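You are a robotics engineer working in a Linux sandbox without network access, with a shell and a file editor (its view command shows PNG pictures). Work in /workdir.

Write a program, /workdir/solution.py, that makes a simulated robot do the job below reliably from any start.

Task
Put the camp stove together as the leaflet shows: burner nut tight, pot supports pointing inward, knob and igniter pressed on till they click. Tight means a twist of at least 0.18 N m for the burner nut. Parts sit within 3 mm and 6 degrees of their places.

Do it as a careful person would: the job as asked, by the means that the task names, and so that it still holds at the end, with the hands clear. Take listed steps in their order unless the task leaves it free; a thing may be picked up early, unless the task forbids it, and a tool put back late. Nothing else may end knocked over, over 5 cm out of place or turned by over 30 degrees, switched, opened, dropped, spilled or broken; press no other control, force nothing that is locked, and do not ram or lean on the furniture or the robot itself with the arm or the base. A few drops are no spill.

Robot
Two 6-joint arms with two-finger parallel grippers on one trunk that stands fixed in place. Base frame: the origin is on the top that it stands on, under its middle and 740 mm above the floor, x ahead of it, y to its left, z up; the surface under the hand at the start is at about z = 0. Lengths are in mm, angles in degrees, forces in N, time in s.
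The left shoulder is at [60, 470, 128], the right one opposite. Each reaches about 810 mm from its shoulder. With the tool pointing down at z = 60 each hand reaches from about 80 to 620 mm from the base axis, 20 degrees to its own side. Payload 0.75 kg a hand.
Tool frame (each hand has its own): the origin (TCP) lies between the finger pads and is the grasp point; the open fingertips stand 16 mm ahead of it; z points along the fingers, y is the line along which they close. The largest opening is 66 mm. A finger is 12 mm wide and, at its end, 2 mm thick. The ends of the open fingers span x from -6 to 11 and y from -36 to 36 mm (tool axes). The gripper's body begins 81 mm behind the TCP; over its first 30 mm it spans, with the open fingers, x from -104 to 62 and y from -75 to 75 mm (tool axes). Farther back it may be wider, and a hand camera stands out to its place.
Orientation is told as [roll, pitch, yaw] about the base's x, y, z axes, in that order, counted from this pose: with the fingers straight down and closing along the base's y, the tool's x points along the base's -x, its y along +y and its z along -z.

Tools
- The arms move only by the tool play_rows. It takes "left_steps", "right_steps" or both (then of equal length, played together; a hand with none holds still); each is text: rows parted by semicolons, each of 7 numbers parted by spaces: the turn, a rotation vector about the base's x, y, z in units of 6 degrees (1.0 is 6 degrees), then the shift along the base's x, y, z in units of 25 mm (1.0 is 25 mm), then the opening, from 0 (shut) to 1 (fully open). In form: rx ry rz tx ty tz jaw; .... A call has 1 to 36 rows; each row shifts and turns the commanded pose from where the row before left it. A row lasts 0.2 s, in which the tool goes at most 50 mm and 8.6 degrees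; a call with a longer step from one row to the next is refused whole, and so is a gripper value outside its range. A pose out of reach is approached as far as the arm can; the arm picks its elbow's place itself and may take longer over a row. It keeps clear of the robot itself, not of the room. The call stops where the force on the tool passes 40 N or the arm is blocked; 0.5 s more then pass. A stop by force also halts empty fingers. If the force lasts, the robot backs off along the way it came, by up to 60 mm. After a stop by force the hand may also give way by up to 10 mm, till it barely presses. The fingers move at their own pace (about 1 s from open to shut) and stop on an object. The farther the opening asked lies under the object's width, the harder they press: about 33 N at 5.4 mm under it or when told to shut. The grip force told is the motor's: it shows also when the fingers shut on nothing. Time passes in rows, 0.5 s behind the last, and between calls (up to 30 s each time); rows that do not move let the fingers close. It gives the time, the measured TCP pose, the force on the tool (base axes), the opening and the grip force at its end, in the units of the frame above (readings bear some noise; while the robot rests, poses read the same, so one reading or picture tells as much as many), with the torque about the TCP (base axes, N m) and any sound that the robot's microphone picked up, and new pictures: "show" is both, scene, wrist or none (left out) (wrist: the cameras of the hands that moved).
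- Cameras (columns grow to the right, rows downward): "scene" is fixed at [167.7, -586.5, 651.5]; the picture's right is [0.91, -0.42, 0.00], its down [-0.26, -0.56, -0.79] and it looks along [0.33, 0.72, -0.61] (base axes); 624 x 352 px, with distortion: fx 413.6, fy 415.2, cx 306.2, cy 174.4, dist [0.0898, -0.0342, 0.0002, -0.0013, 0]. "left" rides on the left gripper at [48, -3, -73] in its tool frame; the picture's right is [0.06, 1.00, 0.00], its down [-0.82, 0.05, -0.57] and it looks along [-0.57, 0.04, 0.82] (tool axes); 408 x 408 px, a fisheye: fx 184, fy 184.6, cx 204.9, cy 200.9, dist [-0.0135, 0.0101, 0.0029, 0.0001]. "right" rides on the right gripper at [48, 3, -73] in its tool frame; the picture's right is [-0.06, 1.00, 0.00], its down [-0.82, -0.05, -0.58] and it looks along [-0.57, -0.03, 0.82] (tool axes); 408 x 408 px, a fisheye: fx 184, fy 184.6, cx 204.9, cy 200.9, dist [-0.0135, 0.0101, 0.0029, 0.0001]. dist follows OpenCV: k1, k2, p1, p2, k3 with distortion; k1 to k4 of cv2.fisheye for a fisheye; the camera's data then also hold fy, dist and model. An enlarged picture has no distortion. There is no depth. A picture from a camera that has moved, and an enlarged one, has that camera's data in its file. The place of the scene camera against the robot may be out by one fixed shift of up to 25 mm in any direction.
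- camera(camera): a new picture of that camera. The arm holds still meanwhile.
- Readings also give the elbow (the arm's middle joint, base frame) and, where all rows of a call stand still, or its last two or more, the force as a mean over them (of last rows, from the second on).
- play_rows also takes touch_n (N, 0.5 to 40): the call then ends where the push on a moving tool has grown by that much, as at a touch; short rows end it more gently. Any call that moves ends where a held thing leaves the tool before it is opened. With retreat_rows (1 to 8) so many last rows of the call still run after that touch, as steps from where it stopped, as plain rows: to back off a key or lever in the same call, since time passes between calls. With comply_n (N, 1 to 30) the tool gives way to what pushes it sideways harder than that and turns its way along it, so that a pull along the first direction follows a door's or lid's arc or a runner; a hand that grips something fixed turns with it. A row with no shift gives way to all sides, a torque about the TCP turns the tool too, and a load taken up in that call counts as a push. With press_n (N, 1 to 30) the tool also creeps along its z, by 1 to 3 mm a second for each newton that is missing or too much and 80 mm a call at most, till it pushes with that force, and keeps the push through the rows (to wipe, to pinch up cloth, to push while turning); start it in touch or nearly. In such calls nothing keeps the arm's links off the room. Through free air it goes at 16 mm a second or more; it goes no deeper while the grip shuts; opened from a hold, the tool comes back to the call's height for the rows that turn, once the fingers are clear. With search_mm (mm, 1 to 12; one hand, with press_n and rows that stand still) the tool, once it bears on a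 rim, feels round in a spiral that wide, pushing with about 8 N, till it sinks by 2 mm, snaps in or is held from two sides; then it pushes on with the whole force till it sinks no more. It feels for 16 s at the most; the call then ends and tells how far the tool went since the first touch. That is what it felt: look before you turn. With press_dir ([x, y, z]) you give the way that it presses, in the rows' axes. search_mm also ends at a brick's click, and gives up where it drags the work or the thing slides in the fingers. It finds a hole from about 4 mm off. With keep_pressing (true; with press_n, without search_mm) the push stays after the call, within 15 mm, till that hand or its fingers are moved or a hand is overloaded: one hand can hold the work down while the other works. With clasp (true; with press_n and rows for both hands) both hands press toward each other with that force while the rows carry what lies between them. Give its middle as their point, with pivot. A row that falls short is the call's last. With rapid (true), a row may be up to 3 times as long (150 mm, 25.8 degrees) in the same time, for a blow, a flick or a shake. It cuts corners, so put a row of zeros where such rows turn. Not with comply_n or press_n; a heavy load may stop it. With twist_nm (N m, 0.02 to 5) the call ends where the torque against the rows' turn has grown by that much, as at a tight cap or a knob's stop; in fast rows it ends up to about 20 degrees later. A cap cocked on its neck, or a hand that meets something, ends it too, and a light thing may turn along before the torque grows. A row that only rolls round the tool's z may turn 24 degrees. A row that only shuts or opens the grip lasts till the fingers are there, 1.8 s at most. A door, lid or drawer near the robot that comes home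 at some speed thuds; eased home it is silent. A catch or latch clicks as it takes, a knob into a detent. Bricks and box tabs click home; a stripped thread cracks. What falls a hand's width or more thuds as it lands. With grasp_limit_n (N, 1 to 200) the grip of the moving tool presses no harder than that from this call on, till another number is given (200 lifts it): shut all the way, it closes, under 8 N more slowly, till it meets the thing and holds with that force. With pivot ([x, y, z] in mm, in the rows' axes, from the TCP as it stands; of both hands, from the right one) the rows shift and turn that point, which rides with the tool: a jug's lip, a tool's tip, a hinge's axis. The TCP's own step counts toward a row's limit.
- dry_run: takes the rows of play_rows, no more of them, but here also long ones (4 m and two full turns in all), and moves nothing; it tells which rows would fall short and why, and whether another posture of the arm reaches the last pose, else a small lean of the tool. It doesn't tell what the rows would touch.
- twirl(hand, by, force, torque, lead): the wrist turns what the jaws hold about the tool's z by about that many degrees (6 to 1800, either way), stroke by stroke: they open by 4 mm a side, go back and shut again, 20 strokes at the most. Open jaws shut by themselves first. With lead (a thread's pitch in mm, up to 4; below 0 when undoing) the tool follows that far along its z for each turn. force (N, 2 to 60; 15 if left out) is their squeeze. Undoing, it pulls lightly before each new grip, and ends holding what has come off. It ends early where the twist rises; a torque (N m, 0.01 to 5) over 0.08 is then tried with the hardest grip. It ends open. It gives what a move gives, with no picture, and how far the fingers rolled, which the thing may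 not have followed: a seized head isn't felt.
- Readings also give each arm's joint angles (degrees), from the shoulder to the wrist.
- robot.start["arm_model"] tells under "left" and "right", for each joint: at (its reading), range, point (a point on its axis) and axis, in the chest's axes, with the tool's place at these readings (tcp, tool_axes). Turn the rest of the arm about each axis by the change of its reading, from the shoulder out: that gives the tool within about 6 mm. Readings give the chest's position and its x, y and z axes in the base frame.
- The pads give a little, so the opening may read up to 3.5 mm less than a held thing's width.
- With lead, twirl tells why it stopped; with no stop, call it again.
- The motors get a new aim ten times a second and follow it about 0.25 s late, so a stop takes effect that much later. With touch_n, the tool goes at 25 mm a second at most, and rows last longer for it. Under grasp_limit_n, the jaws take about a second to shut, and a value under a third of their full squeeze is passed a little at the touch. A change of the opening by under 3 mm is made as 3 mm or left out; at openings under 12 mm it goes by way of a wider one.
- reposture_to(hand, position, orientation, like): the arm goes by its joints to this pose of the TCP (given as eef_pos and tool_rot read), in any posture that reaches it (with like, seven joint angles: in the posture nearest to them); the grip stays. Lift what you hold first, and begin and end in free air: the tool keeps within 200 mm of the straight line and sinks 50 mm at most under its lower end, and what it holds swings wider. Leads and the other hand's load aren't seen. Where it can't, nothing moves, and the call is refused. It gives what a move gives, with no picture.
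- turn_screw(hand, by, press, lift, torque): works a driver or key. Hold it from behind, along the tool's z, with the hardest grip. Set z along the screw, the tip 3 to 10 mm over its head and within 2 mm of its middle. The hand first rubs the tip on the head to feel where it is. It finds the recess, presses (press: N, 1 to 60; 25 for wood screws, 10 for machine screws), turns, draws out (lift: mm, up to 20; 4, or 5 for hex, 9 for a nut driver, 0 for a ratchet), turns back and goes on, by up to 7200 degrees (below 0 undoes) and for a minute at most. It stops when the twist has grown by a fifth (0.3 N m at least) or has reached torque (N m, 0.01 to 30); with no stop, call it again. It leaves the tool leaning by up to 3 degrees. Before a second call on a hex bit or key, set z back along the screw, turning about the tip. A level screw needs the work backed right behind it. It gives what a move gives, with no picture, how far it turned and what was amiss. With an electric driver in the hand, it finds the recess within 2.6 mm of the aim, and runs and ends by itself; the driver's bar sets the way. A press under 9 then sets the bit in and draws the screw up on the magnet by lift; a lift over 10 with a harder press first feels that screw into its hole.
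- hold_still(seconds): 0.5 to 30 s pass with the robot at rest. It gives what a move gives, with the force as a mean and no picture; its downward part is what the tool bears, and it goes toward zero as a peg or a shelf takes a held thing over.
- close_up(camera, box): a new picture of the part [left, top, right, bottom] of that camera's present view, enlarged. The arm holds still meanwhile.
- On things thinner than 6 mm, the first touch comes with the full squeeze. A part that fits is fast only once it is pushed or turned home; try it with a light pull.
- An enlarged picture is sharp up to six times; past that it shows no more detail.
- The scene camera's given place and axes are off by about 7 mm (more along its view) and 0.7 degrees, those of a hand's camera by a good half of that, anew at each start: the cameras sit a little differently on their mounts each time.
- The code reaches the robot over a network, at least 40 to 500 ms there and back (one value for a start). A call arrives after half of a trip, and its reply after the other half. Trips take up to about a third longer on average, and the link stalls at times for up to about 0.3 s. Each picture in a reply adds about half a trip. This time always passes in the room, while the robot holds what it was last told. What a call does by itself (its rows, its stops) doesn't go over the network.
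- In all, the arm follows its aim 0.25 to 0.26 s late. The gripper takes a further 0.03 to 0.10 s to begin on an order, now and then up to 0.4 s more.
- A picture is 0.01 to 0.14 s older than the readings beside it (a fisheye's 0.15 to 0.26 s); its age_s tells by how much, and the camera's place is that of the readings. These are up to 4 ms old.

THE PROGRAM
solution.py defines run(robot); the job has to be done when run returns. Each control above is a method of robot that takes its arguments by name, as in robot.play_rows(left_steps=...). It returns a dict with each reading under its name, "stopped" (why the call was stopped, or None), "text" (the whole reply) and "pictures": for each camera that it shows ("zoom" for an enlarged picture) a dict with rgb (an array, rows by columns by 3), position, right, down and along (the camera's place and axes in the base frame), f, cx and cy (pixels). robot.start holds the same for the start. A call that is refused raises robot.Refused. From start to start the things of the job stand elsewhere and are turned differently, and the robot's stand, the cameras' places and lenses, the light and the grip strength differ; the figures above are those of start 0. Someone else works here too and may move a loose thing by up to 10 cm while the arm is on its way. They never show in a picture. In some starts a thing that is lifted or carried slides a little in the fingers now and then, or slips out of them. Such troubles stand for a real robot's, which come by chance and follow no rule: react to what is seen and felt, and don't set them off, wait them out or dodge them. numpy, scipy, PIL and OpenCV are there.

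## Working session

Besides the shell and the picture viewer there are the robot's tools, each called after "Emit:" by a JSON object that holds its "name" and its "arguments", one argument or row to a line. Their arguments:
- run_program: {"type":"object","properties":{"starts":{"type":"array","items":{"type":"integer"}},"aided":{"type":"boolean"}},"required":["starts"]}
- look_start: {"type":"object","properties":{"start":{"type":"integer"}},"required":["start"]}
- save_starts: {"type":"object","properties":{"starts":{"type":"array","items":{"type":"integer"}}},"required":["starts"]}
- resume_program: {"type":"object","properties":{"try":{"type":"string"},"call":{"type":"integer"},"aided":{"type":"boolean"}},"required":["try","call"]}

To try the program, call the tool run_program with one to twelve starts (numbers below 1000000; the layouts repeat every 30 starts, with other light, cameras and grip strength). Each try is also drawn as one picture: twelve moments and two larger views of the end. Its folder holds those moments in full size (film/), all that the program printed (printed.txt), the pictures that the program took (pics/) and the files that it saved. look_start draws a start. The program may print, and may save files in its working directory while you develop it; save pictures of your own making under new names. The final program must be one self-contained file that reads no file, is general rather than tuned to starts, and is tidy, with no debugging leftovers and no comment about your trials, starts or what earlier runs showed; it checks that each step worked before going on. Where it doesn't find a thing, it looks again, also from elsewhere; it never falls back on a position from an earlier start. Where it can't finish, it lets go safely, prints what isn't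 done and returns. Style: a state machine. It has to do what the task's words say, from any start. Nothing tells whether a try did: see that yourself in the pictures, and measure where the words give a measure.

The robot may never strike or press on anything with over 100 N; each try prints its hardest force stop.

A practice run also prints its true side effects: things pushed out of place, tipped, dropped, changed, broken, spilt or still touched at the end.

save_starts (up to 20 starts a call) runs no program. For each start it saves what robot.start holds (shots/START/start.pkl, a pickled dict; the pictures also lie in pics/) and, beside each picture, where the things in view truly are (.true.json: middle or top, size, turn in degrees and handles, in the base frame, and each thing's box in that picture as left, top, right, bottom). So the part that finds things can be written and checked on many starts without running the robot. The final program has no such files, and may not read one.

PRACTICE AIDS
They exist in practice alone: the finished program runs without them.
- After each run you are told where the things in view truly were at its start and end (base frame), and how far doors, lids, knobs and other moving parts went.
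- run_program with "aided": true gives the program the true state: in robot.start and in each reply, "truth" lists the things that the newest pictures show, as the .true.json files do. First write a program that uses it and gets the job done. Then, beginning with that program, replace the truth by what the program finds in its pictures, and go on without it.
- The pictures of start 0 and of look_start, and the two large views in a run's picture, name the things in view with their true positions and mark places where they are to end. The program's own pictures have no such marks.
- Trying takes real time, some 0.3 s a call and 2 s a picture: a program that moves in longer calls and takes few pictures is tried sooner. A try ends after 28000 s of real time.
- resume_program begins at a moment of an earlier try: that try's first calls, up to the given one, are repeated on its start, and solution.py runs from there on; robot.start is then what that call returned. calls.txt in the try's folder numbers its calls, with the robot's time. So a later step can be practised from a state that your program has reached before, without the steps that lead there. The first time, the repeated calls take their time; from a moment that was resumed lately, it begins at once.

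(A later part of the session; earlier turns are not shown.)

```bash
cd /workdir && cat src/50_scene.py dev/hooks.py old/dev/e3.py replay.py sv.py t/m5.py calls.py
```

```text
# ------------------------------------------------------- what stands where

GOOD_SHARE = 0.5    # of a thing's edges must be found for it to count as seen


@dataclass(eq=False)
class Piece:
    """A thing of the job, and what is known about it."""
    shape: object
    seats: list = ()
    carrier: object = None      # the arm or piece that it rides on; None on the table
    place: np.ndarray = None    # its pose on the carrier
    lost: bool = True
    seat: Seat = None           # the seat that it has been put on
    firm: bool = False          # it has been screwed tight or has clicked
    home: bool = False

    @property
    def pose(self):
        return self.place if self.carrier is None else self.carrier.pose @ self.place

    @property
    def solids(self):
        return [solid.moved(self.pose) for solid in self.shape.solids]

    @property
    def loose(self):
        return self.carrier is None and isinstance(self.shape, Turned)

    def ride(self, carrier, pose):
        self.carrier, self.place = carrier, pose if carrier is None else inverse(carrier.pose) @ pose
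        self.lost = False

    def slide_to(self, seen):
        """Takes over the place and yaw at which it was seen; it stays level and at its height."""
        pose = self.pose
        turn = to_vector(seen @ inverse(pose))[2]
        self.ride(self.carrier, shift(*(origin(seen) - origin(pose))[:2]) @ turned_about(origin(pose), (0, 0, turn), pose))

    def lose(self):
        """It is not where it was thought to be."""
        self.carrier, self.place = None, self.pose
        self.lost, self.seat, self.firm, self.home = True, None, False, False


class Scene:
    """The things on the table, and the ways to find them in pictures."""

    def __init__(self):
        self.stove, self.block, self.leaflet = Piece(STOVE), Piece(BLOCK), Piece(LEAFLET)
        self.parts = [Piece(shape, seats) for shape, seats in STEPS]
        self.nut = next(part for part in self.parts if part.shape is NUT)
        for support, slot in zip((part for part in self.parts if part.shape is SUPPORT), BLOCK.slots):
            support.carrier, support.place, support.lost = self.block, slot, False

    def riders(self, carrier):
        return [part for part in self.parts if part.carrier is carrier]

    def known(self, but=()):
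        return [piece for piece in [self.stove, self.block, self.leaflet] + self.parts
                if not piece.lost and piece not in but and not (piece.carrier is self.block and self.block.lost)]

    def solids(self, but=()):
        return ROBOT + [solid for piece in self.known(but) for solid in piece.solids]

    def missing(self):
        return [piece for piece in [self.stove, self.block] + self.parts if piece.lost]

    def blockers(self, piece):
        """What may hide a piece, apart from itself."""
        return [solid for solid in self.solids(but=[piece]) if solid.distance(origin(piece.pose)) < 200]

    # Seeking in a wide picture; each find is confirmed in an enlarged one

    def seek(self, view, piece):
        if piece is self.stove:
            self._seek_stove(view)
        elif piece is self.block:
            self._seek_block(view)
        elif isinstance(piece.shape, Turned):
            self._seek_part(view, piece)

    def _seek_stove(self, view):
        score, pose = view.seek(Colour.GREEN, STOVE.top, footprint(STOVE.solids[:2], 10), 140, range(0, 360, 10))
        if score > 0.72:
            self.stove.place = pose
            close = view.arm.look_at(carry(pose, STOVE.landmarks), 15)
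            match = close.match_resting(STOVE, pose, self.blockers(self.stove), 18, swivel=9, sag=4, rise=18)
            if match.share > GOOD_SHARE:
                self.stove.slide_to(match.pose)

    def _seek_block(self, view):
        supports = self.riders(self.block)
        tops = [box((-31, -3.5, 60), (11, 3.5, 80)).moved(support.place) for support in supports]
        first = self.block.place is None
        yaws = np.arange(0, 180, 5) if first else bearing(self.block.place[:3, 0]) + np.arange(-45, 46, 5)
        score, pose = view.seek(Colour.GREY, 79.5, footprint(tops, 76), 70, yaws, self.solids())
        if score < 0.3:
            return
        if first:
            spots = [edge_arc(BLOCK.hole, radius, 12)[:, :3] for radius in (3, 8)]
            pose = min(pose, pose @ about_z(180), key=lambda side: view.colours_at(side, np.vstack(spots)).sum(1).min())
        slot = min((support.place for support in supports), key=lambda place: view.eye_in(pose @ place)[1] ** 2)
        close = view.arm.look_at(carry(pose @ slot, SUPPORT.landmarks), 14)
        match = close.match_resting(SUPPORT, pose @ slot, [BLOCK.solids[0].moved(pose)], 8, swivel=6, sag=1.5, rise=8)
        if match.share > GOOD_SHARE:
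            self.block.place = pose
            self.block.slide_to(match.pose @ inverse(slot))

    def _seek_part(self, view, part):
        shape = part.shape
        height = shape.radius + 2 if shape.lying else shape.height - 1
        outline = footprint([solid.moved(shape.rest) for solid in shape.solids], height)
        known = self.solids()
        score, place = view.seek(shape.colour, height, outline, 30, range(0, 360, 30) if shape.lying else (0,), known)
        if score < 0.42:
            return
        close = view.arm.look_at(carry(place @ shape.rest, shape.landmarks), 14)
        alike = [other for other in self.parts if other.carrier is None and isinstance(other.shape, Turned)
                 and other.shape.colour == shape.colour and abs(other.shape.radius - shape.radius) < 2]
        guesses = [place @ about_z(yaw) @ shape.rest for yaw in (range(0, 360, 45) if shape.lying else (0,))]
        fits = []
        for other in alike:
            for guess in guesses:
                match = close.match_resting(other.shape, guess, known, 7, swivel=12 * shape.lying, sag=1.0)
                fits.append((match.share * close.paint_share(other.shape, match.pose, known), match, other, guess))
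        worth, match, other, guess = max(fits, key=lambda fit: fit[0])
        if worth > 0.35 and match.share > GOOD_SHARE:
            news = other.lost
            other.place = guess
            other.slide_to(match.pose)
            if part.lost and news:
                self._seek_part(view, part)

    def find_leaflet(self, views):
        """Finds the leaflet's stand by where the table is covered in all of these wide pictures."""
        cells = map_cells(np.arange(380, 750, CELL), np.arange(-560, 560, CELL), 0.0)
        labels = np.array([view.labels_at(cells) for view in views])
        table = (labels == Colour.WOOD).any(0).astype(np.float32)
        covered = (labels != Colour.HIDDEN).any(0) - table
        front = footprint([box((0, -210, -9), (90, 210, 9))], 0)
        score, pose = best_place(cells, covered - table, table, front, 230, range(-20, 21, 2))
        if score > 0.5:
            self.leaflet.ride(None, pose)




# ---- dev hooks
import pickle as _pickle, os as _os, time as _time, traceback as _tb
np.set_printoptions(precision=2, suppress=True, linewidth=170)
DBG = {'n': 0, 'draw': _os.environ.get('DRAW'), 'robot': None}
class Recorder:
    def __init__(s, robot):
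        s._r = robot; s.start = robot.start; s.Refused = robot.Refused; s.log = []; s.truth = {}; s.t = 0
        s._see(robot.start)
    def _see(s, r):
        if r.get('truth'): s.truth_list = r['truth']
        for t in r.get('truth') or []: s.truth[t['name']] = t
        s.t = r.get('time_s', s.t)
    def __getattr__(s, name):
        def f(**k):
            try: r = getattr(s._r, name)(**k)
            except s.Refused as e:
                s.log.append((name, k, ('refused', str(e)))); raise
            s._see(r); q = dict(r)
            q['pictures'] = {c: dict(p, rgb=cv2.imencode('.png', p['rgb'])[1]) for c, p in (r.get('pictures') or {}).items()} if not _os.environ.get('REPLAY') else {}
            s.log.append((name, k, q))
            extra = [l for l in r['text'].split('\n') if not l.startswith(('left_', 'right_', 'chest', 'time_s', 'stops so far')) and 'joints allow' not in l] if name not in ('camera', 'close_up') else []
            if extra or r['stopped']: say('   <%s>' % name, r['stopped'], ' | '.join(extra)[:400])
            return r
        return f
def say(*a):
    r = DBG['robot']; print('[%d %.0fs]' % (len(r.log), r.t) if r else '', *a)
_match = View.match
def _dmatch(self, expected, edges_from, reach, doubt, yaws=(0,), blockers=None):
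    m = _match(self, expected, edges_from, reach, doubt, yaws, blockers)
    DBG['last'] = (self, expected, edges_from, reach, doubt, yaws, blockers, m)
    if DBG['draw']:
        im = cv2.resize(self.picture['rgb'], None, fx=2, fy=2, interpolation=cv2.INTER_CUBIC)
        for pose, col in ((expected, (0, 0, 255)), (m.pose if m else None, (255, 0, 255))):
            if pose is None: continue
            e = edges_from(self.eye_in(pose))
            if blockers is not None: e = e[self.shows(pose, e[:, :3], blockers)]
            for u in self.pixels(pose, e[:, :3]):
                if np.abs(u).max() < 3000: cv2.circle(im, tuple(int(round(x)) for x in (u + .5) * 2 - .5), 1 if col[0] == 0 else 2, col, -1)
        n = len(DBG['robot'].log) if DBG['robot'] else 0
        cv2.putText(im, '%d %s' % (n, '%.2f %d' % (m.share, m.found) if m else 'none'), (8, 36), 0, 1.1, (255, 255, 0), 2)
        _os.makedirs(DBG['draw'], exist_ok=True); DBG['n'] += 1
        cv2.imwrite('%s/%04d_%03d.jpg' % (DBG['draw'], n, DBG['n']), im[..., ::-1])
    return m
View.match = _dmatch
_run = run
def run(robot):
    rec = DBG['robot'] = Recorder(robot); t0 = _time.process_time()
    try: _run(rec)
    except Exception:
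        if _os.environ.get('REPLAY'): raise
        print(_tb.format_exc())
    finally:
        print('cpu %.0f s' % (_time.process_time() - t0))
        if not _os.environ.get('REPLAY'): _pickle.dump(dict(start=robot.start, log=rec.log), open('log.pkl', 'wb'))
def rd(a): r=a.link.readings; return 'F',np.array(r[a.side+'_force']),'T',np.array(r[a.side+'_wrist_torque']),'w',r[a.side+'_width'],r[a.side+'_grasp_force']
def tr(robot,name):
    t=robot.truth[name]; return name,t['centre'],t['yaw'],t['tilt']
def see_part(a,part,p,reach,doubt,margin=8):
    v=a.look_at(carry(p,[0,0,part.height*.6]),part.radius+margin+reach[0])
    return v,v.match(p,lambda eye:turned_edges(part,eye),reach,doubt,blockers=())
def pick(robot,a,part,p,x=3.0,tilt=0):
    yaw=a.azimuth(origin(p))
    def grasp(p): return shift(*origin(p))@shift(z=part.height-part.bite)@pointing_down(yaw,tilt)@shift(-x,0,-TIP_Z)
    a.jaw=min(66,2*part.radius+16)
    go(a,shift(z=130)@grasp(p),0); a.glide(shift(z=60)@grasp(p),rest=3)
    v,m=see_part(a,part,p,(14,14,6),(.5,.5,.01,10,10,5)); p=standing(*origin(m.pose)[:2],0,origin(m.pose)[2]); say(part.name,'hover %.2f'%m.share,origin(p))
    a.glide(shift(z=part.bite+7)@grasp(p),rest=3)
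    v,m=see_part(a,part,p,(4,4,3),(.5,.5,.01,4,4,3)); p=standing(*origin(m.pose)[:2],0,origin(m.pose)[2]); say(part.name,'pre %.2f'%m.share,origin(p))
    if m.share<.5: a.glide(shift(z=125-origin(a.pose)[2])@a.pose,rest=3); a.look(); return None
    a.glide(grasp(p),step=5,rest=2); say(' at',origin(a.pose)-origin(grasp(p))); ok=a.settle(grasp(p),across=.8 if part is NUT else 1.5); say(' settled',ok,origin(a.pose)-origin(grasp(p)))
    a.set_jaw(0); say(' shut',*rd(a)); held=inverse(a.pose)@p
    a.glide(shift(z=125-origin(a.pose)[2])@a.pose,rest=3); say(' lifted',*rd(a))
    v,m=see_part(a,part,a.pose@held,(4,4,4),(3,3,.01,4,4,4)); h=inverse(v.tool)@m.pose
    say(' in hand %.2f'%m.share,origin(h),'exp',origin(held),'axis',h[:3,2]); return h
def near_stove(a,stove,part,held,fitted):
    pts=carry(stove,stove_edges(np.array([0,0,300.]))[:,:3]); v=a.look_at(pts,0)
    bl=[(stove@shift(z=q.seat),q.radius+1,0,q.height+1) for q in fitted]
    if held is not None: bl.append((v.tool@held,part.radius+1,-1,part.height+1))
    m=v.match(stove,stove_edges,(6,6,5),(2,2,3,6,6,6),(0,),bl); return v,m
def place(robot,a,part,held,stove,fitted,target=np.eye(4),top=POST_TOP):
    yaw=a.azimuth(origin(stove)); ref=pointing_down(yaw)
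    def tool(st,z):
        P=st@target@shift(z=z); T=P@inverse(held)
        best=min(np.arange(-180,180,1.),key=lambda k:length(to_vector(P@about_z(k)@inverse(held)@inverse(ref))[:3]))
        return P@about_z(best)@inverse(held)
    go(a,tool(stove,POST_TOP+25),3)
    v,m=near_stove(a,stove,part,held,fitted); stove=m.pose; say(' stove %.2f %d'%(m.share,m.found),origin(stove),to_vector(stove)[:2],lean(stove))
    a.glide(tool(stove,top+4),step=8,rest=3)
    for k in range(4):
        v,m=near_stove(a,stove,part,held,fitted); stove=m.pose
        e=inverse(stove@target)@a.pose@held; say(' near %.2f %d'%(m.share,m.found),origin(e),'lean %.1f'%lean(e),'stove',origin(stove),'lean %.1f'%lean(stove))
        if length(origin(e)[:2])<.8: break
        a.settle(tool(stove,top+4),held,across=.6,height=2.5)
    z1=max(top-8,part.seat)
    a.glide(tool(stove,z1),step=2.5,rest=2,touching=True); e=inverse(stove@target)@a.pose@held; say(' entered',origin(e),*rd(a))
    if z1>part.seat:
        a.follow(a.line(tool(stove,z1),tool(stove,part.seat-1),5),rest=2,touching=True); e=inverse(stove@target)@a.pose@held; say(' down',origin(e),*rd(a))
    return stove,tool
def let_go(robot,a,part,stove,fitted,target=np.eye(4)):
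    a.relax(); a.set_jaw(2*part.radius+12)
    a.glide(shift(z=125-origin(a.pose)[2])@a.pose,rest=3)
    v,m=near_stove(a,stove,part,None,fitted+[part]); stove=m.pose
    v,m=see_part(a,part,stove@target@shift(z=part.seat),(3,3,8),(2,2,.01,3,3,8)); e=inverse(stove@target)@m.pose; say(' seated %.2f'%m.share,origin(e),'lean %.1f'%lean(e),'stove',origin(stove))
    return stove

def fetch(robot,a,name,off):
    part=NAMES[name]
    while True:
        held=pick(robot,a,part,standing(*(robot.truth[name]['centre']+off)[:2]),x=0 if part is NUT else 3)
        if held is not None: return held
def roll(a,to,rate=20,**o):
    n=1+int(abs(to-a.aim[5])/rate); d=(to-a.aim[5])/n; z=forward(a.shoulder,a.aim)[:3,2]
    row=' '.join('%.4f'%x for x in np.r_[z*d/6,0,0,0,a.jaw/66]); rest='0 0 0 0 0 0 %.4f'%(a.jaw/66)
    r=a.link.call('play_rows',**{a.side+'_steps':';'.join([row]*n+[rest]*2)},**o); a.aim=a.aim.copy(); a.aim[5]=to
    if r['stopped']: a.aim=a.joints
    return r
import sys,os,pickle,cv2,importlib.util,shutil
# replay.py RUNDIR [own] : replays the recorded replies through solution.py (own: the run's own copy); overlays go to t/dbg
class End(BaseException): pass
class Fake:
    class Refused(Exception): pass
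    def __init__(s,run):
        d=pickle.load(open(run+'/log.pkl','rb')); s.start=d['start']; s.log=d['log']; s.i=0
    def __getattr__(s,name):
        def f(**k):
            if s.i>=len(s.log) or s.log[s.i][0]!=name: raise End('%d: wanted %s'%(s.i,name))
            r=s.log[s.i][2]; s.i+=1
            if isinstance(r,tuple): raise s.Refused(r[1])
            r=dict(r); r['pictures']={c:dict(p,rgb=cv2.imdecode(p['rgb'],1)) for c,p in r['pictures'].items()}; return r
        return f
def load(path='solution.py'):
    spec=importlib.util.spec_from_file_location('sol',path); m=importlib.util.module_from_spec(spec); sys.modules['sol']=m; spec.loader.exec_module(m); return m
if __name__=='__main__':
    os.environ['REPLAY']='1'; os.environ['DRAW']='t/dbg'; shutil.rmtree('t/dbg',ignore_errors=True)
    m=load(sys.argv[1]+'/solution.py' if len(sys.argv)>2 else 'solution.py')
    try: m.run(Fake(sys.argv[1]))
    except End as e: print('END',e)
import pickle,glob,sys,numpy as np,cv2
from replay import load
np.set_printoptions(precision=2,suppress=True,linewidth=170)
import subprocess; src=''.join(open(f).read() for f in sorted(glob.glob('src/*.py'))); open('t/cur.py','w').write(src); S=load('t/cur.py')
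class R:
    def __init__(s,start): s.start=start
def scenes(pattern='runs/011_start*'):
    for run in sorted(glob.glob(pattern)):
        d=pickle.load(open(run+'/views.pkl','rb')); st=pickle.load(open(run+'/log.pkl','rb'))['start']
        link=S.Link(R(st)); arms={s:S.Arm(link,s) for s in ('left','right')}
        for a,(o,m) in zip(arms.values(),d['cal']): a.offsets,a.mount=o,m
        views=[]
        for side,pic,wood,w,th in d['views']:
            arms[side].wood=wood; v=S.View(pic,arms[side]); v.th=th; views.append(v)
        yield run,views,d['truth'],d['stove']
from sv import *
import time
N={'brass air collar':S.COLLAR,'wind guard':S.GUARD,'copper burner head':S.HEAD,'flame disc':S.DISC,'burner nut':S.NUT,'red gas knob':S.KNOB,'push igniter':S.IGNITER}
out={}
for run,views,truth,stove in scenes():
    t=[t for t in truth if t['name']=='camp stove base'][0]; W=stove@S.inverse(S.standing(*t['centre'][:2],t['yaw'])@S.shift(0,23,0))
    T={t['name']:W@S.standing(*t['centre'][:2],t['yaw']) for t in truth}
    wide=[v for v in views if v.th is None]; sc=S.Scene(); t0=time.time(); sc.find_leaflet(wide)
    L=T['leaflet']@S.shift(0,-96,0)@S.about_z(90) if 'leaflet' in T else None
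    print(run,'leaflet',S.to_vector(S.inverse(L)@sc.leaflet.pose)[2:5] if L is not None else sc.leaflet.pose[:2,3],'%.1fs'%(time.time()-t0))
    sc.stove.ride(None,stove); B=T['slotted wooden block']@S.shift(0,-32.5,0)
    def rec(n,score,pose,true,sym=360):
        e=S.to_vector(S.inverse(true)@pose); ok=S.length(e[3:5])<14 and abs((e[2]+sym/2)%sym-sym/2)<12
        out.setdefault(n,[]).append((run[-2:],ok,score,S.length(e[3:5])))
    for v in wide:
        rec('stove',*v.seek(S.Colour.GREEN,20.5,S.footprint(S.STOVE.solids[:2],10),140,range(0,360,10)),stove)
        tops=[S.box((-31,-3.5,60),(11,3.5,80)).moved(p) for p in S.BLOCK.slots]
        rec('block',*v.seek(S.Colour.GREY,79.5,S.footprint(tops,76),70,np.arange(0,180,5),sc.solids()),B,180)
        for n,sh in N.items():
            h=sh.radius+2 if sh.lying else sh.height-1
            s,p=v.seek(sh.colour,h,S.footprint([q.moved(sh.rest) for q in sh.solids],h),30,range(0,360,30) if sh.lying else (0,),sc.solids())
            cands=[T[n]]+([T['burner nut'],T['brass air collar']] if sh.colour==3 else [T['flame disc']] if sh.lying else [])
            rec(n,s,p,min(cands,key=lambda c:S.length(c[:2,3]-p[:2,3])),1)
for n,l in out.items():
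    best=[max([s for r,ok,s,e in l if r==run and ok],default=-1) for run in sorted({x[0] for x in l})]
    print('%-20s'%n,'best true',np.array(best),'false',np.sort([s for r,ok,s,e in l if not ok])[-4:],'err',np.percentile([e for r,ok,s,e in l if ok and s>.42],(50,95)))
import pickle,sys
d=pickle.load(open(sys.argv[1]+'/log.pkl','rb'))
for i in range(int(sys.argv[2])-1,int(sys.argv[3])):
    n,k,r=d['log'][i]; side=k.get('hand') or k.get('camera') or ('left' if 'left_steps' in k else 'right')
    print(i+1,n,{a:(str(b)[:60]) for a,b in k.items()})
    if not isinstance(r,tuple): print('    ',' | '.join(l for l in r['text'].split('\n') if not l.startswith(('chest','right' if side=='left' else 'left',side+'_elbow'))))
```

```bash
cd /workdir && cat old/dev/e4.py old/dev/e5.py old/dev/e6.py old/dev/e7.py old/dev/e8.py; cat lay.py maps.py; ls runs; ls runs/011_start30 | head -30
```

```text
def move_base(robot,a,stove,d,lift):
    yaw=bearing(stove[:3,0]); yaw=min((yaw,yaw+180),key=lambda y:abs(wrap(y-a.azimuth(origin(stove)))))
    def g(st): return shift(*origin(st))@shift(z=60)@pointing_down(yaw)@shift(-3,0,-TIP_Z)
    a.jaw=34; go(a,shift(z=60)@g(stove),3); v,m=near_stove(a,stove,None,None,[]); stove=m.pose; say('stove',m.share,origin(stove))
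    a.glide(g(stove),step=8,rest=2); a.settle(g(stove)); a.set_jaw(0); say('shut',*rd(a)); P=a.pose; held=inverse(P)@stove
    if lift:
        for z in (10,20,30):
            a.follow(a.line(shift(z=z-10)@P,shift(z=z)@P,4),rest=3,touching=True); v,m=near_stove(a,a.pose@held,None,None,[])
            say('lift',z,origin(a.pose)-origin(P),*rd(a),m.share,origin(m.pose),to_vector(m.pose)[:2],tr(robot,'camp stove base'))
    z=30*lift; Q=shift(*d)@P@about_z(-35)
    a.follow(a.line(shift(z=z)@P,shift(z=z)@Q,10),rest=3,touching=True); a.look(); say('moved',origin(a.pose)-origin(Q),*rd(a),tr(robot,'camp stove base'))
    if lift: a.follow(a.line(shift(z=z)@Q,Q,4),rest=3,touching=True); a.look(); say('down',origin(a.pose)-origin(Q),*rd(a),tr(robot,'camp stove base'))
    stove=a.pose@held; a.set_jaw(34); a.aim=a.joints; a.glide(shift(z=60)@a.pose,rest=3)
    v,m=see_stove(a,stove,(12,12,6),(-9,-6,-3,0,3,6,9),(3,3,10,10,10,6)); say('after',m.share,origin(m.pose),origin(stove),tr(robot,'camp stove base'))
    return m.pose
def run(robot):
    link,arms,cal,stove=setup(robot)
    off=np.r_[origin(stove)[:2]-origin(stove_pose(robot.truth['camp stove base']))[:2],0]
    fitted=[]; a=arms[0]
    if robot.truth['slotted wooden block']['centre'][1]>-250:
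        stove=move_base(robot,a,stove,(-45,20,0),0); stove=move_base(robot,a,stove,(-35,10,0),1); go(a,park(a)); return
    for name,part in list(NAMES.items())[:5]:
        held=fetch(robot,a,name,off)
        stove,tool=place(robot,a,part,held,stove,fitted)
        if part is NUT:
            for k in range(12):
                r=roll(a,150,16,twist_nm=.08); a.look(); say('stroke',a.joints[5].round(),origin(inverse(stove)@a.pose),*rd(a),*tr(robot,name),*tr(robot,'camp stove base'))
                stop=r['stopped']; a.set_jaw(36)
                if k==0: a.aim=a.joints
                roll(a,-150,22)
                v,m=near_stove(a,stove,None,None,fitted+[NUT]); stove=m.pose
                v,m=see_part(a,part,stove@shift(z=79),(3,3,5),(2,2,.01,3,3,8)); e=inverse(stove)@m.pose; say(' nut %.2f'%m.share,origin(e),'tcp',origin(inverse(stove)@a.pose))
                T=shift(*origin(stove))@shift(z=origin(e)[2]+12-9+16)@pointing_down(bearing(-a.pose[:3,0])); a.settle(T,np.eye(4),.7,1.5)
                a.set_jaw(0)
                if stop: break
            for press in (0,15):
                a.aim=a.aim+backward(a.shoulder,shift(z=-press)@forward(a.shoulder,a.aim))-backward(a.shoulder,forward(a.shoulder,a.aim)); a0=a.aim
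                if press: a.link.call('play_rows',**{a.side+'_steps':'0 0 0 0 0 -0.2 0;'*3+'0 0 0 0 0 0 0'})
                for k in range(9):
                    roll(a,a.aim[5]+5,3); a.look(); say('tight',press,a.aim[5].round(1),a.joints[5].round(1),*rd(a),robot.truth[name]['yaw'],robot.truth['camp stove base']['yaw'])
                    if abs(link.readings[a.side+'_wrist_torque'][2])>.4: break
            for k in range(9):
                roll(a,a.aim[5]-4,3); a.look(); say('undo',a.aim[5].round(1),a.joints[5].round(1),*rd(a),robot.truth[name]['yaw'],robot.truth['camp stove base']['yaw'])
        stove=let_go(robot,a,part,stove,fitted); fitted.append(part); say(*tr(robot,name),*tr(robot,'camp stove base'))
    go(a,park(a))
def scene_zoom(link,P,half):
    p=link.robot.start['pictures']['scene']; u=lens_pixels(p,carry(inverse(camera_pose(p)),P)); 
    link.call('close_up',camera='scene',box=[int(max(0,u[0]-half*1.77)),int(max(0,u[1]-half)),int(min(624,u[0]+half*1.77)),int(min(352,u[1]+half))])
def nut(robot,a,stove,fitted):
    name='burner nut'; part=NUT; link=a.link
    for k in range(12):
        r=roll(a,150,18,twist_nm=.08); a.look(); say('stroke',a.joints[5].round(),origin(inverse(stove)@a.pose),*rd(a),*tr(robot,name)[1:],*tr(robot,'camp stove base')[1:])
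        stop=r['stopped']; a.set_jaw(36); roll(a,-150,22)
        v,m=near_stove(a,stove,None,None,fitted+[NUT]); stove=m.pose
        v,m=see_part(a,part,stove@shift(z=78),(3,3,5),(2,2,.01,3,3,8)); e=inverse(stove)@m.pose; say(' nut %.2f'%m.share,origin(e),'tcp',origin(inverse(stove)@a.pose))
        T=shift(*origin(stove))@shift(z=origin(e)[2]+12-10+16)@pointing_down(bearing(-a.pose[:3,0])); say(' settle',a.settle(T,np.eye(4),.9,1.5),origin(inverse(stove)@a.pose))
        a.set_jaw(0)
        if stop or origin(e)[2]<75: break
    a.press(a.pose,shift(z=10),15); say('pressed',origin(inverse(stove)@a.pose),*rd(a))
    for k in range(26):
        roll(a,a.aim[5]+6,3); a.look(); say('tight %.1f lag %.2f'%(a.aim[5],a.aim[5]-a.joints[5]),origin(inverse(stove)@a.pose),*rd(a),robot.truth[name]['yaw'],robot.truth['camp stove base']['yaw'])
        if abs(link.readings[a.side+'_wrist_torque'][2])>.6: break
    for k in range(10):
        roll(a,a.aim[5]-4,3); a.look(); say('undo %.1f lag %.2f'%(a.aim[5],a.aim[5]-a.joints[5]),*rd(a),robot.truth[name]['yaw'],robot.truth['camp stove base']['yaw'])
    return stove
def support_pics(robot,a,off):
    link=a.link; a.look()
    t=min([t for t in robot.truth_list if t['name']=='pot support'],key=lambda t:abs(wrap(t['yaw']+180-a.azimuth(t['centre'])))+t['centre'][0]*.01)
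    S=shift(*off)@standing(*t['centre'][:2],t['yaw'],80)
    G=S@shift(10,0,-14)@pointing_down(180)@shift(-3,0,-TIP_Z)
    a.jaw=30; go(a,shift(z=60)@G,3); a.look_at(origin(S),50); a.glide(shift(z=22)@G,rest=3); a.look_at(origin(S),40); a.glide(G,step=6,rest=2); a.settle(G); a.set_jaw(0); say('shut',*rd(a)); a.look_at(origin(S),40)
    held=inverse(a.pose)@S; a.glide(shift(z=90)@a.pose,step=6,rest=3,touching=True); say('lifted',*rd(a)); a.look_at(carry(a.pose@held,[0,0,-30]),45)
    eye=np.array(robot.start['pictures']['scene']['position'])
    P=np.array([330,-190,160.]); b=bearing(P-eye)
    for yaw in (b-90,b):
        go(a,shift(*P)@pointing_down(yaw),4); scene_zoom(link,P-[0,0,35],35); scene_zoom(link,P+[0,0,70],85); say('pic',a.pose)
    return held
def run(robot):
    link,arms,cal,stove=setup(robot)
    off=np.r_[origin(stove)[:2]-origin(stove_pose(robot.truth['camp stove base']))[:2],0]
    fitted=[]; a=arms[0]
    if robot.truth['slotted wooden block']['centre'][1]==-272:
      for name,part in list(NAMES.items())[:5]:
        held=fetch(robot,a,name,off)
        stove,tool=place(robot,a,part,held,stove,fitted)
        if part is NUT: a.press(a.pose,held,2); stove=nut(robot,a,stove,fitted)
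        else: a.press(tool(stove,part.seat),held,3); say(' pressed',origin(inverse(stove)@a.pose@held),*rd(a))
        stove=let_go(robot,a,part,stove,fitted); fitted.append(part); say(*tr(robot,name),*tr(robot,'camp stove base'))
      go(a,park(a))
    a=arms[1]; held=support_pics(robot,a,off)
    for k in range(4):
        L=stove@SOCKETS[k]@shift(-10,0,74+8); T=L@inverse(held)
        if a.slack(T)>0: go(a,shift(z=20)@T,0); a.glide(T,rest=3); a.look_at(carry(a.pose@held,[0,0,-40]),45); near_stove(a,stove,None,None,fitted); a.glide(shift(z=20)@T,rest=0)
def see_support(a,S,reach,doubt,yaws=(0,),lo=0):
    v=a.look_at(carry(S,[[7,0,lo],[10,0,74],[-30,0,74]]),6+reach[0])
    return v,v.match(S,lambda eye:(lambda e:e[e[:,2]>=lo])(support_edges(eye)),reach,doubt,yaws,())
def get_support(robot,a,t,off):
    S=shift(*off)@standing(*t['centre'][:2],t['yaw'],6)@shift(10,0,0)
    def G(S): return standing(*origin(S)[:2],bearing(S[:3,0]),origin(S)[2])@shift(0,0,74-16)@pointing_down(180)@shift(-TIP_X,0,-TIP_Z)
    a.jaw=24; go(a,shift(z=70)@G(S),0); a.glide(shift(z=24)@G(S),rest=3)
    v,m=see_support(a,S,(10,10,5),(.5,.5,3,8,8,4),(-4,0,4),21); say('support %.2f'%m.share,to_vector(inverse(S)@m.pose)); S=m.pose
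    a.glide(G(S),step=6,rest=2); a.settle(G(S),across=.8); a.set_jaw(0); held=inverse(a.pose)@S
    a.glide(shift(z=20)@a.pose,step=3,rest=0,touching=True); a.glide(shift(z=145-origin(a.pose)[2])@a.pose,rest=3)
    v,m=see_support(a,a.pose@held,(2,2,2),(.7,2,.7,2,1,2)); h=inverse(v.tool)@m.pose; say('in hand %.2f'%m.share,to_vector(inverse(held)@h),origin(h),*rd(a)); return h
def measure(a,stove,held,k):
    bl=[(a.pose@held@shift(x,0,0),4,0,74) for x in (-4,0,4)]
    v=a.look_at(carry(stove,stove_edges(np.array([0,0,300.]))[:,:3])); m=v.match(stove,stove_edges,(3,3,3),(2,2,3,6,6,6),(0,),bl); stove=m.pose; sh=m.share
    v=a.look_at(np.vstack([carry(a.pose@held,[[7,0,0],[10,0,74],[-20,0,74]]),carry(stove@SOCKETS[k],[[14,0,0]])]),4)
    n=v.match(v.tool@held,support_edges,(1,1,1),(.5,1,.5,1,.5,1),(0,),()); held=inverse(v.tool)@n.pose
    sock=np.vstack([edge_rectangle(12,7,(14,10),WHITER),edge_rectangle(7.35,2.8,(8,5),-np.array(WHITER))])
    q=v.match(stove@SOCKETS[k],lambda eye:sock,(1,1,1),(.1,.1,.3,1,1,.3),(0,),bl)
    return stove,held,q.pose,(sh,n.share,q.share,to_vector(inverse(stove@SOCKETS[k])@q.pose)[3:])
def sink(a,held,depth):
    d=np.zeros(6); d[1]=-depth/a.rates(a.joints,held)[2,1]+STICTION[1]; q=a.joints
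    a.command([q+d*k/4 for k in (0,1,2,3,4,4,4)])
def run(robot):
    link,arms,cal,stove=setup(robot)
    off=np.r_[origin(stove)[:2]-origin(stove_pose(robot.truth['camp stove base']))[:2],0]
    a=arms[1]; a.look(); sup=[t for t in robot.truth_list if t['name']=='pot support']
    sup.sort(key=lambda t:abs(wrap(t['yaw']+180-a.azimuth(t['centre']))))
    ks=sorted(range(4),key=lambda k:length((origin(stove@SOCKETS[k])-a.shoulder)[:2]))
    for t,k,offs in zip(sup,ks,([(0,0),(0,.3),(0,-.3),(0,.6),(0,-.6),(0,1),(0,-1),(0,1.6),(0,0)],[(0,0),(.4,0),(-.4,0),(.8,0),(-.8,0),(1.4,0),(-1.4,0),(0,0),(0,0)])):
        held=get_support(robot,a,t,off); K=stove@SOCKETS[k]
        go(a,K@shift(z=60)@inverse(held),0); a.glide(K@shift(z=8)@inverse(held),rest=3); stove,held,K,info=measure(a,stove,held,k); say('first',*info)
        for dx,dy in offs:
            a.glide(K@shift(dx,dy,2.5)@inverse(held),step=3,rest=2,touching=True); a.settle(K@shift(dx,dy,2.5)@inverse(held),held,1.5,1.0)
            for i in range(3):
                r=a.rates(a.joints,held)[:,1]; goal=carry(K,(dx,dy,0)); goal=goal+r/r[2]*(origin(a.pose@held)[2]-goal[2])
                n0=len(robot.log); a.trim(held,goal,.15); n1=len(robot.log); a.relax(); stove,held,K,info=measure(a,stove,held,k)
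                P=a.pose@held; e=to_vector(inverse(K)@shift(*(-r/r[2]*(origin(P)[2]-origin(K)[2])))@P)
                say('  aim',(dx,dy),'trims',n1-n0,'lands',e,'h %.1f'%(origin(P)[2]-origin(K)[2]),'%.2f %.2f %.2f'%info[:3],info[3],origin(held))
                if length(e[3:5]-(dx,dy))<.2: break
            sink(a,held,origin(P)[2]-origin(K)[2]+5); e=to_vector(inverse(K)@a.pose@held); say('SINK',(dx,dy),e,*rd(a))
        if e[5]<-2:
            a.follow(a.line(a.pose,K@shift(z=-17)@inverse(held),3),touching=True); say('down',to_vector(inverse(K)@a.pose@held),*rd(a))
            a.press(K@shift(z=-19)@inverse(held),held,6); say('press',to_vector(inverse(K)@a.pose@held),*rd(a))
        else:
            a.relax(); r=link.call('play_rows',right_steps=';'.join(['0 0 0 0 0 0 0']*3),press_n=8,search_mm=2); say('search',to_vector(inverse(K)@a.pose@held),*rd(a)); a.aim=a.joints
        a.relax(); a.set_jaw(20); a.glide(shift(z=60)@a.pose,rest=2); a.look(); say([(t['centre'],t['yaw'],t['tilt']) for t in robot.truth_list if t['name']=='pot support'],tr(robot,'camp stove base'))
    go(a,park(a)); a=arms[0]; name='red gas knob'; part=KNOB
    held=fetch(robot,a,name,off); tg=shift(*STEM[:2]); stove,tool=place(robot,a,dataclasses.replace(KNOB,seat=27),held,stove,[],tg,34)
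    for f in (3,8,13,18,23,28):
        a.press(tool(stove,origin(inverse(stove)@a.pose@held)[2]-1),held,f); a.look(); say('press',f,to_vector(inverse(stove@tg)@a.pose@held),*rd(a),tr(robot,name))
    let_go(robot,a,part,stove,[],tg); say(tr(robot,name)); go(a,park(a))
import dataclasses
def run(robot):
    link=Link(robot); arms=[Arm(link,'left'),Arm(link,'right')]; views=[]; truth={}
    def note():
        for t in robot.truth_list: truth[(t['name'],tuple(t['centre']))]=t
    for a in arms:
        go(a,park(a)); say('fingers',a.find_fingers())
    cal=Calibration(arms); stove=stove_pose(robot.truth['camp stove base']); cal.new_spell(stove)
    for a in arms:
        for x,y,t in ((230,330,-10),(420,300,0),(400,110,0),(220,120,-10)):
            go(a,shift(x,y*a.sign,250)@pointing_down(0,t)); v=a.look(); note(); views.append((a.side,v.picture,a.wood.copy(),a.width,None))
            for th in list(robot.truth_list):
                if th['name'] in NAMES and length(np.array(th['centre'][:2])-(x,y*a.sign))<170:
                    w=a.look_at(np.array(th['centre'],float),55); views.append((a.side,w.picture,a.wood.copy(),a.width,th))
        az=a.azimuth(origin(stove)); r=min(length((origin(stove)-a.shoulder)[:2]),490)
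        for k,(dr,da,z,yaw,tilt) in enumerate(((0,0,170,0,0),(-130,0,150,0,20),(0,-3,150,110,0),(0,3,150,-110,0))):
            P=shift(*a.shoulder[:2])@about_z(az+da)@shift(r+dr,0,z)@pointing_down(yaw,tilt); P[0,3]=min(P[0,3],400); go(a,P)
            v,m=see_stove(a,stove,(28,28,16) if k==0 else (14,14,8),(-6,-3,0,3,6) if k==0 else (-3,0,3),(4,4,5,20,20,12))
            if m is None: say('none'); continue
            res=cal.add(v,m); stove=standing(*cal.places[-1])
            say(a.side,'share %.2f %d'%(m.share,m.found),'res %.1f'%res,cal.errors[arms.index(a)],cal.places[-1])
        go(a,park(a),0)
    _pickle.dump(dict(views=views,truth=list(truth.values()),stove=stove,cal=[(a.offsets,a.mount) for a in arms]),open('views.pkl','wb'))
def run(robot):
    link=Link(robot); arms=[Arm(link,'left'),Arm(link,'right')]
    for a in arms: go(a,park(a))
    a=arms[0]
    for P in (shift(30,250,140)@pointing_down(-97,40),shift(250,100,140)@pointing_down(-158,40)):
        say(a.slack(P)); go(a,P); v=a.look()
        im=cv2.resize(v.picture['rgb'],None,fx=2,fy=2,interpolation=cv2.INTER_CUBIC)[...,::-1].copy()
        for z in (0,50,100,150,200,250,300):
            for u in v.pixels(np.eye(4),edge_arc((0,0,z),50,24)[:,:3]): cv2.circle(im,tuple(int(x) for x in u*2),2,(0,255,0) if z%100 else (0,0,255),-1)
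        cv2.imwrite('trunk%d.png'%P[0,3],im)
    go(a,park(a))
import json,sys,pickle,glob
for s in map(int,sys.argv[1:]):
    seen={}
    for c in ('scene','left','right'):
        for t in json.load(open(f'shots/{s}/pics/000_{c}.true.json'))['things']:
            seen[(t['name'],tuple(t['centre']))]=t
    st=pickle.load(open(f'shots/{s}/start.pkl','rb'))
    print('start',s,st['left_eef_pos'],st['right_eef_pos'],st['chest position'],st['pictures']['scene']['position'], st['pictures']['scene']['along'])
    for k,t in sorted(seen.items()):
        print('   %-22s'%t['name'],t['centre'],t['size'],t['yaw'],t['tilt'],t['foot_top_z'])
import json,sys,numpy as np,cv2
def things(s):
    seen={}
    for c in ('scene','left','right'):
        for t in json.load(open(f'shots/{s}/pics/000_{c}.true.json'))['things']: seen[(t['name'],tuple(t['centre']))]=t
    return list(seen.values())
COL={'brass air collar':(0,200,220),'burner nut':(0,140,160),'copper burner head':(40,100,220),'flame disc':(60,60,60),'red gas knob':(0,0,220),'wind guard':(170,170,170),'push igniter':(200,0,200)}
def P(x,y): return (int((520-y)*.4),int((800-x)*.4))
def rect(im,c,sx,sy,yaw,col,th=1):
    a=np.radians(yaw); R=np.array([[np.cos(a),-np.sin(a)],[np.sin(a),np.cos(a)]])
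    cv2.polylines(im,[np.array([P(*(np.array(c[:2])+R@[i*sx/2,j*sy/2])) for i,j in ((1,1),(1,-1),(-1,-1),(-1,1))])],True,col,th)
if __name__=='__main__':
    ims=[]
    for s in range(15):
        im=np.full((320,416,3),255,np.uint8)
        for sy in (470,-470): cv2.circle(im,P(60,sy),int(560*.4),(255,200,150),1)
        cv2.circle(im,P(0,0),12,(0,0,0),-1)
        for t in things(s):
            n,c,y=t['name'],t['centre'],t['yaw']
            if n=='camp stove base':
                d=np.array([np.cos(np.radians(y+90)),np.sin(np.radians(y+90))]); p=np.array(c[:2])+23*d
                cv2.circle(im,P(*p),32,(0,140,0),1); cv2.circle(im,P(*p),2,(0,140,0),-1); rect(im,p-95*d,104,62,y,(0,140,0))
                print(s,'post',p.round(),'L %.0f R %.0f'%(np.hypot(*(p-[60,470])),np.hypot(*(p-[60,-470]))),'tab dir %.0f'%((y-90+180)%360-180),len(things(s)))
            elif n=='push igniter':
                cv2.circle(im,P(*c[:2]),4,COL[n],-1); cv2.line(im,P(*c[:2]),P(c[0]+40*np.cos(np.radians(y-90)),c[1]+40*np.sin(np.radians(y-90))),(0,128,255),2)
            elif n in COL: cv2.circle(im,P(*c[:2]),int(t['size'][0]*.2+.5),COL[n],-1)
            else: rect(im,c,t['size'][0],t['size'][1],y,(100,60,0))
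        cv2.putText(im,str(s),(5,20),0,.7,(0,0,0),2); cv2.rectangle(im,(0,0),(415,319),(0,0,0)); ims.append(im)
    ims.append(ims[0]*0+255)
    cv2.imwrite('t/m.png',np.vstack([np.hstack(ims[i:i+4]) for i in range(0,16,4)]))
001_start0
003_start0
004_start11
004_start6
004_start9
005_start10
005_start11
006_start11
006_start6
007_start11
008_start11
008_start9
009_start11
009_start9
010_start10
011_start30
011_start31
011_start32
011_start33
011_start34
011_start35
011_start36
011_start37
011_start38
011_start42
011_start43
011_start44
012_start0
calls.txt
film
film.png
log.pkl
pics
printed.txt
solution.py
views.pkl
```

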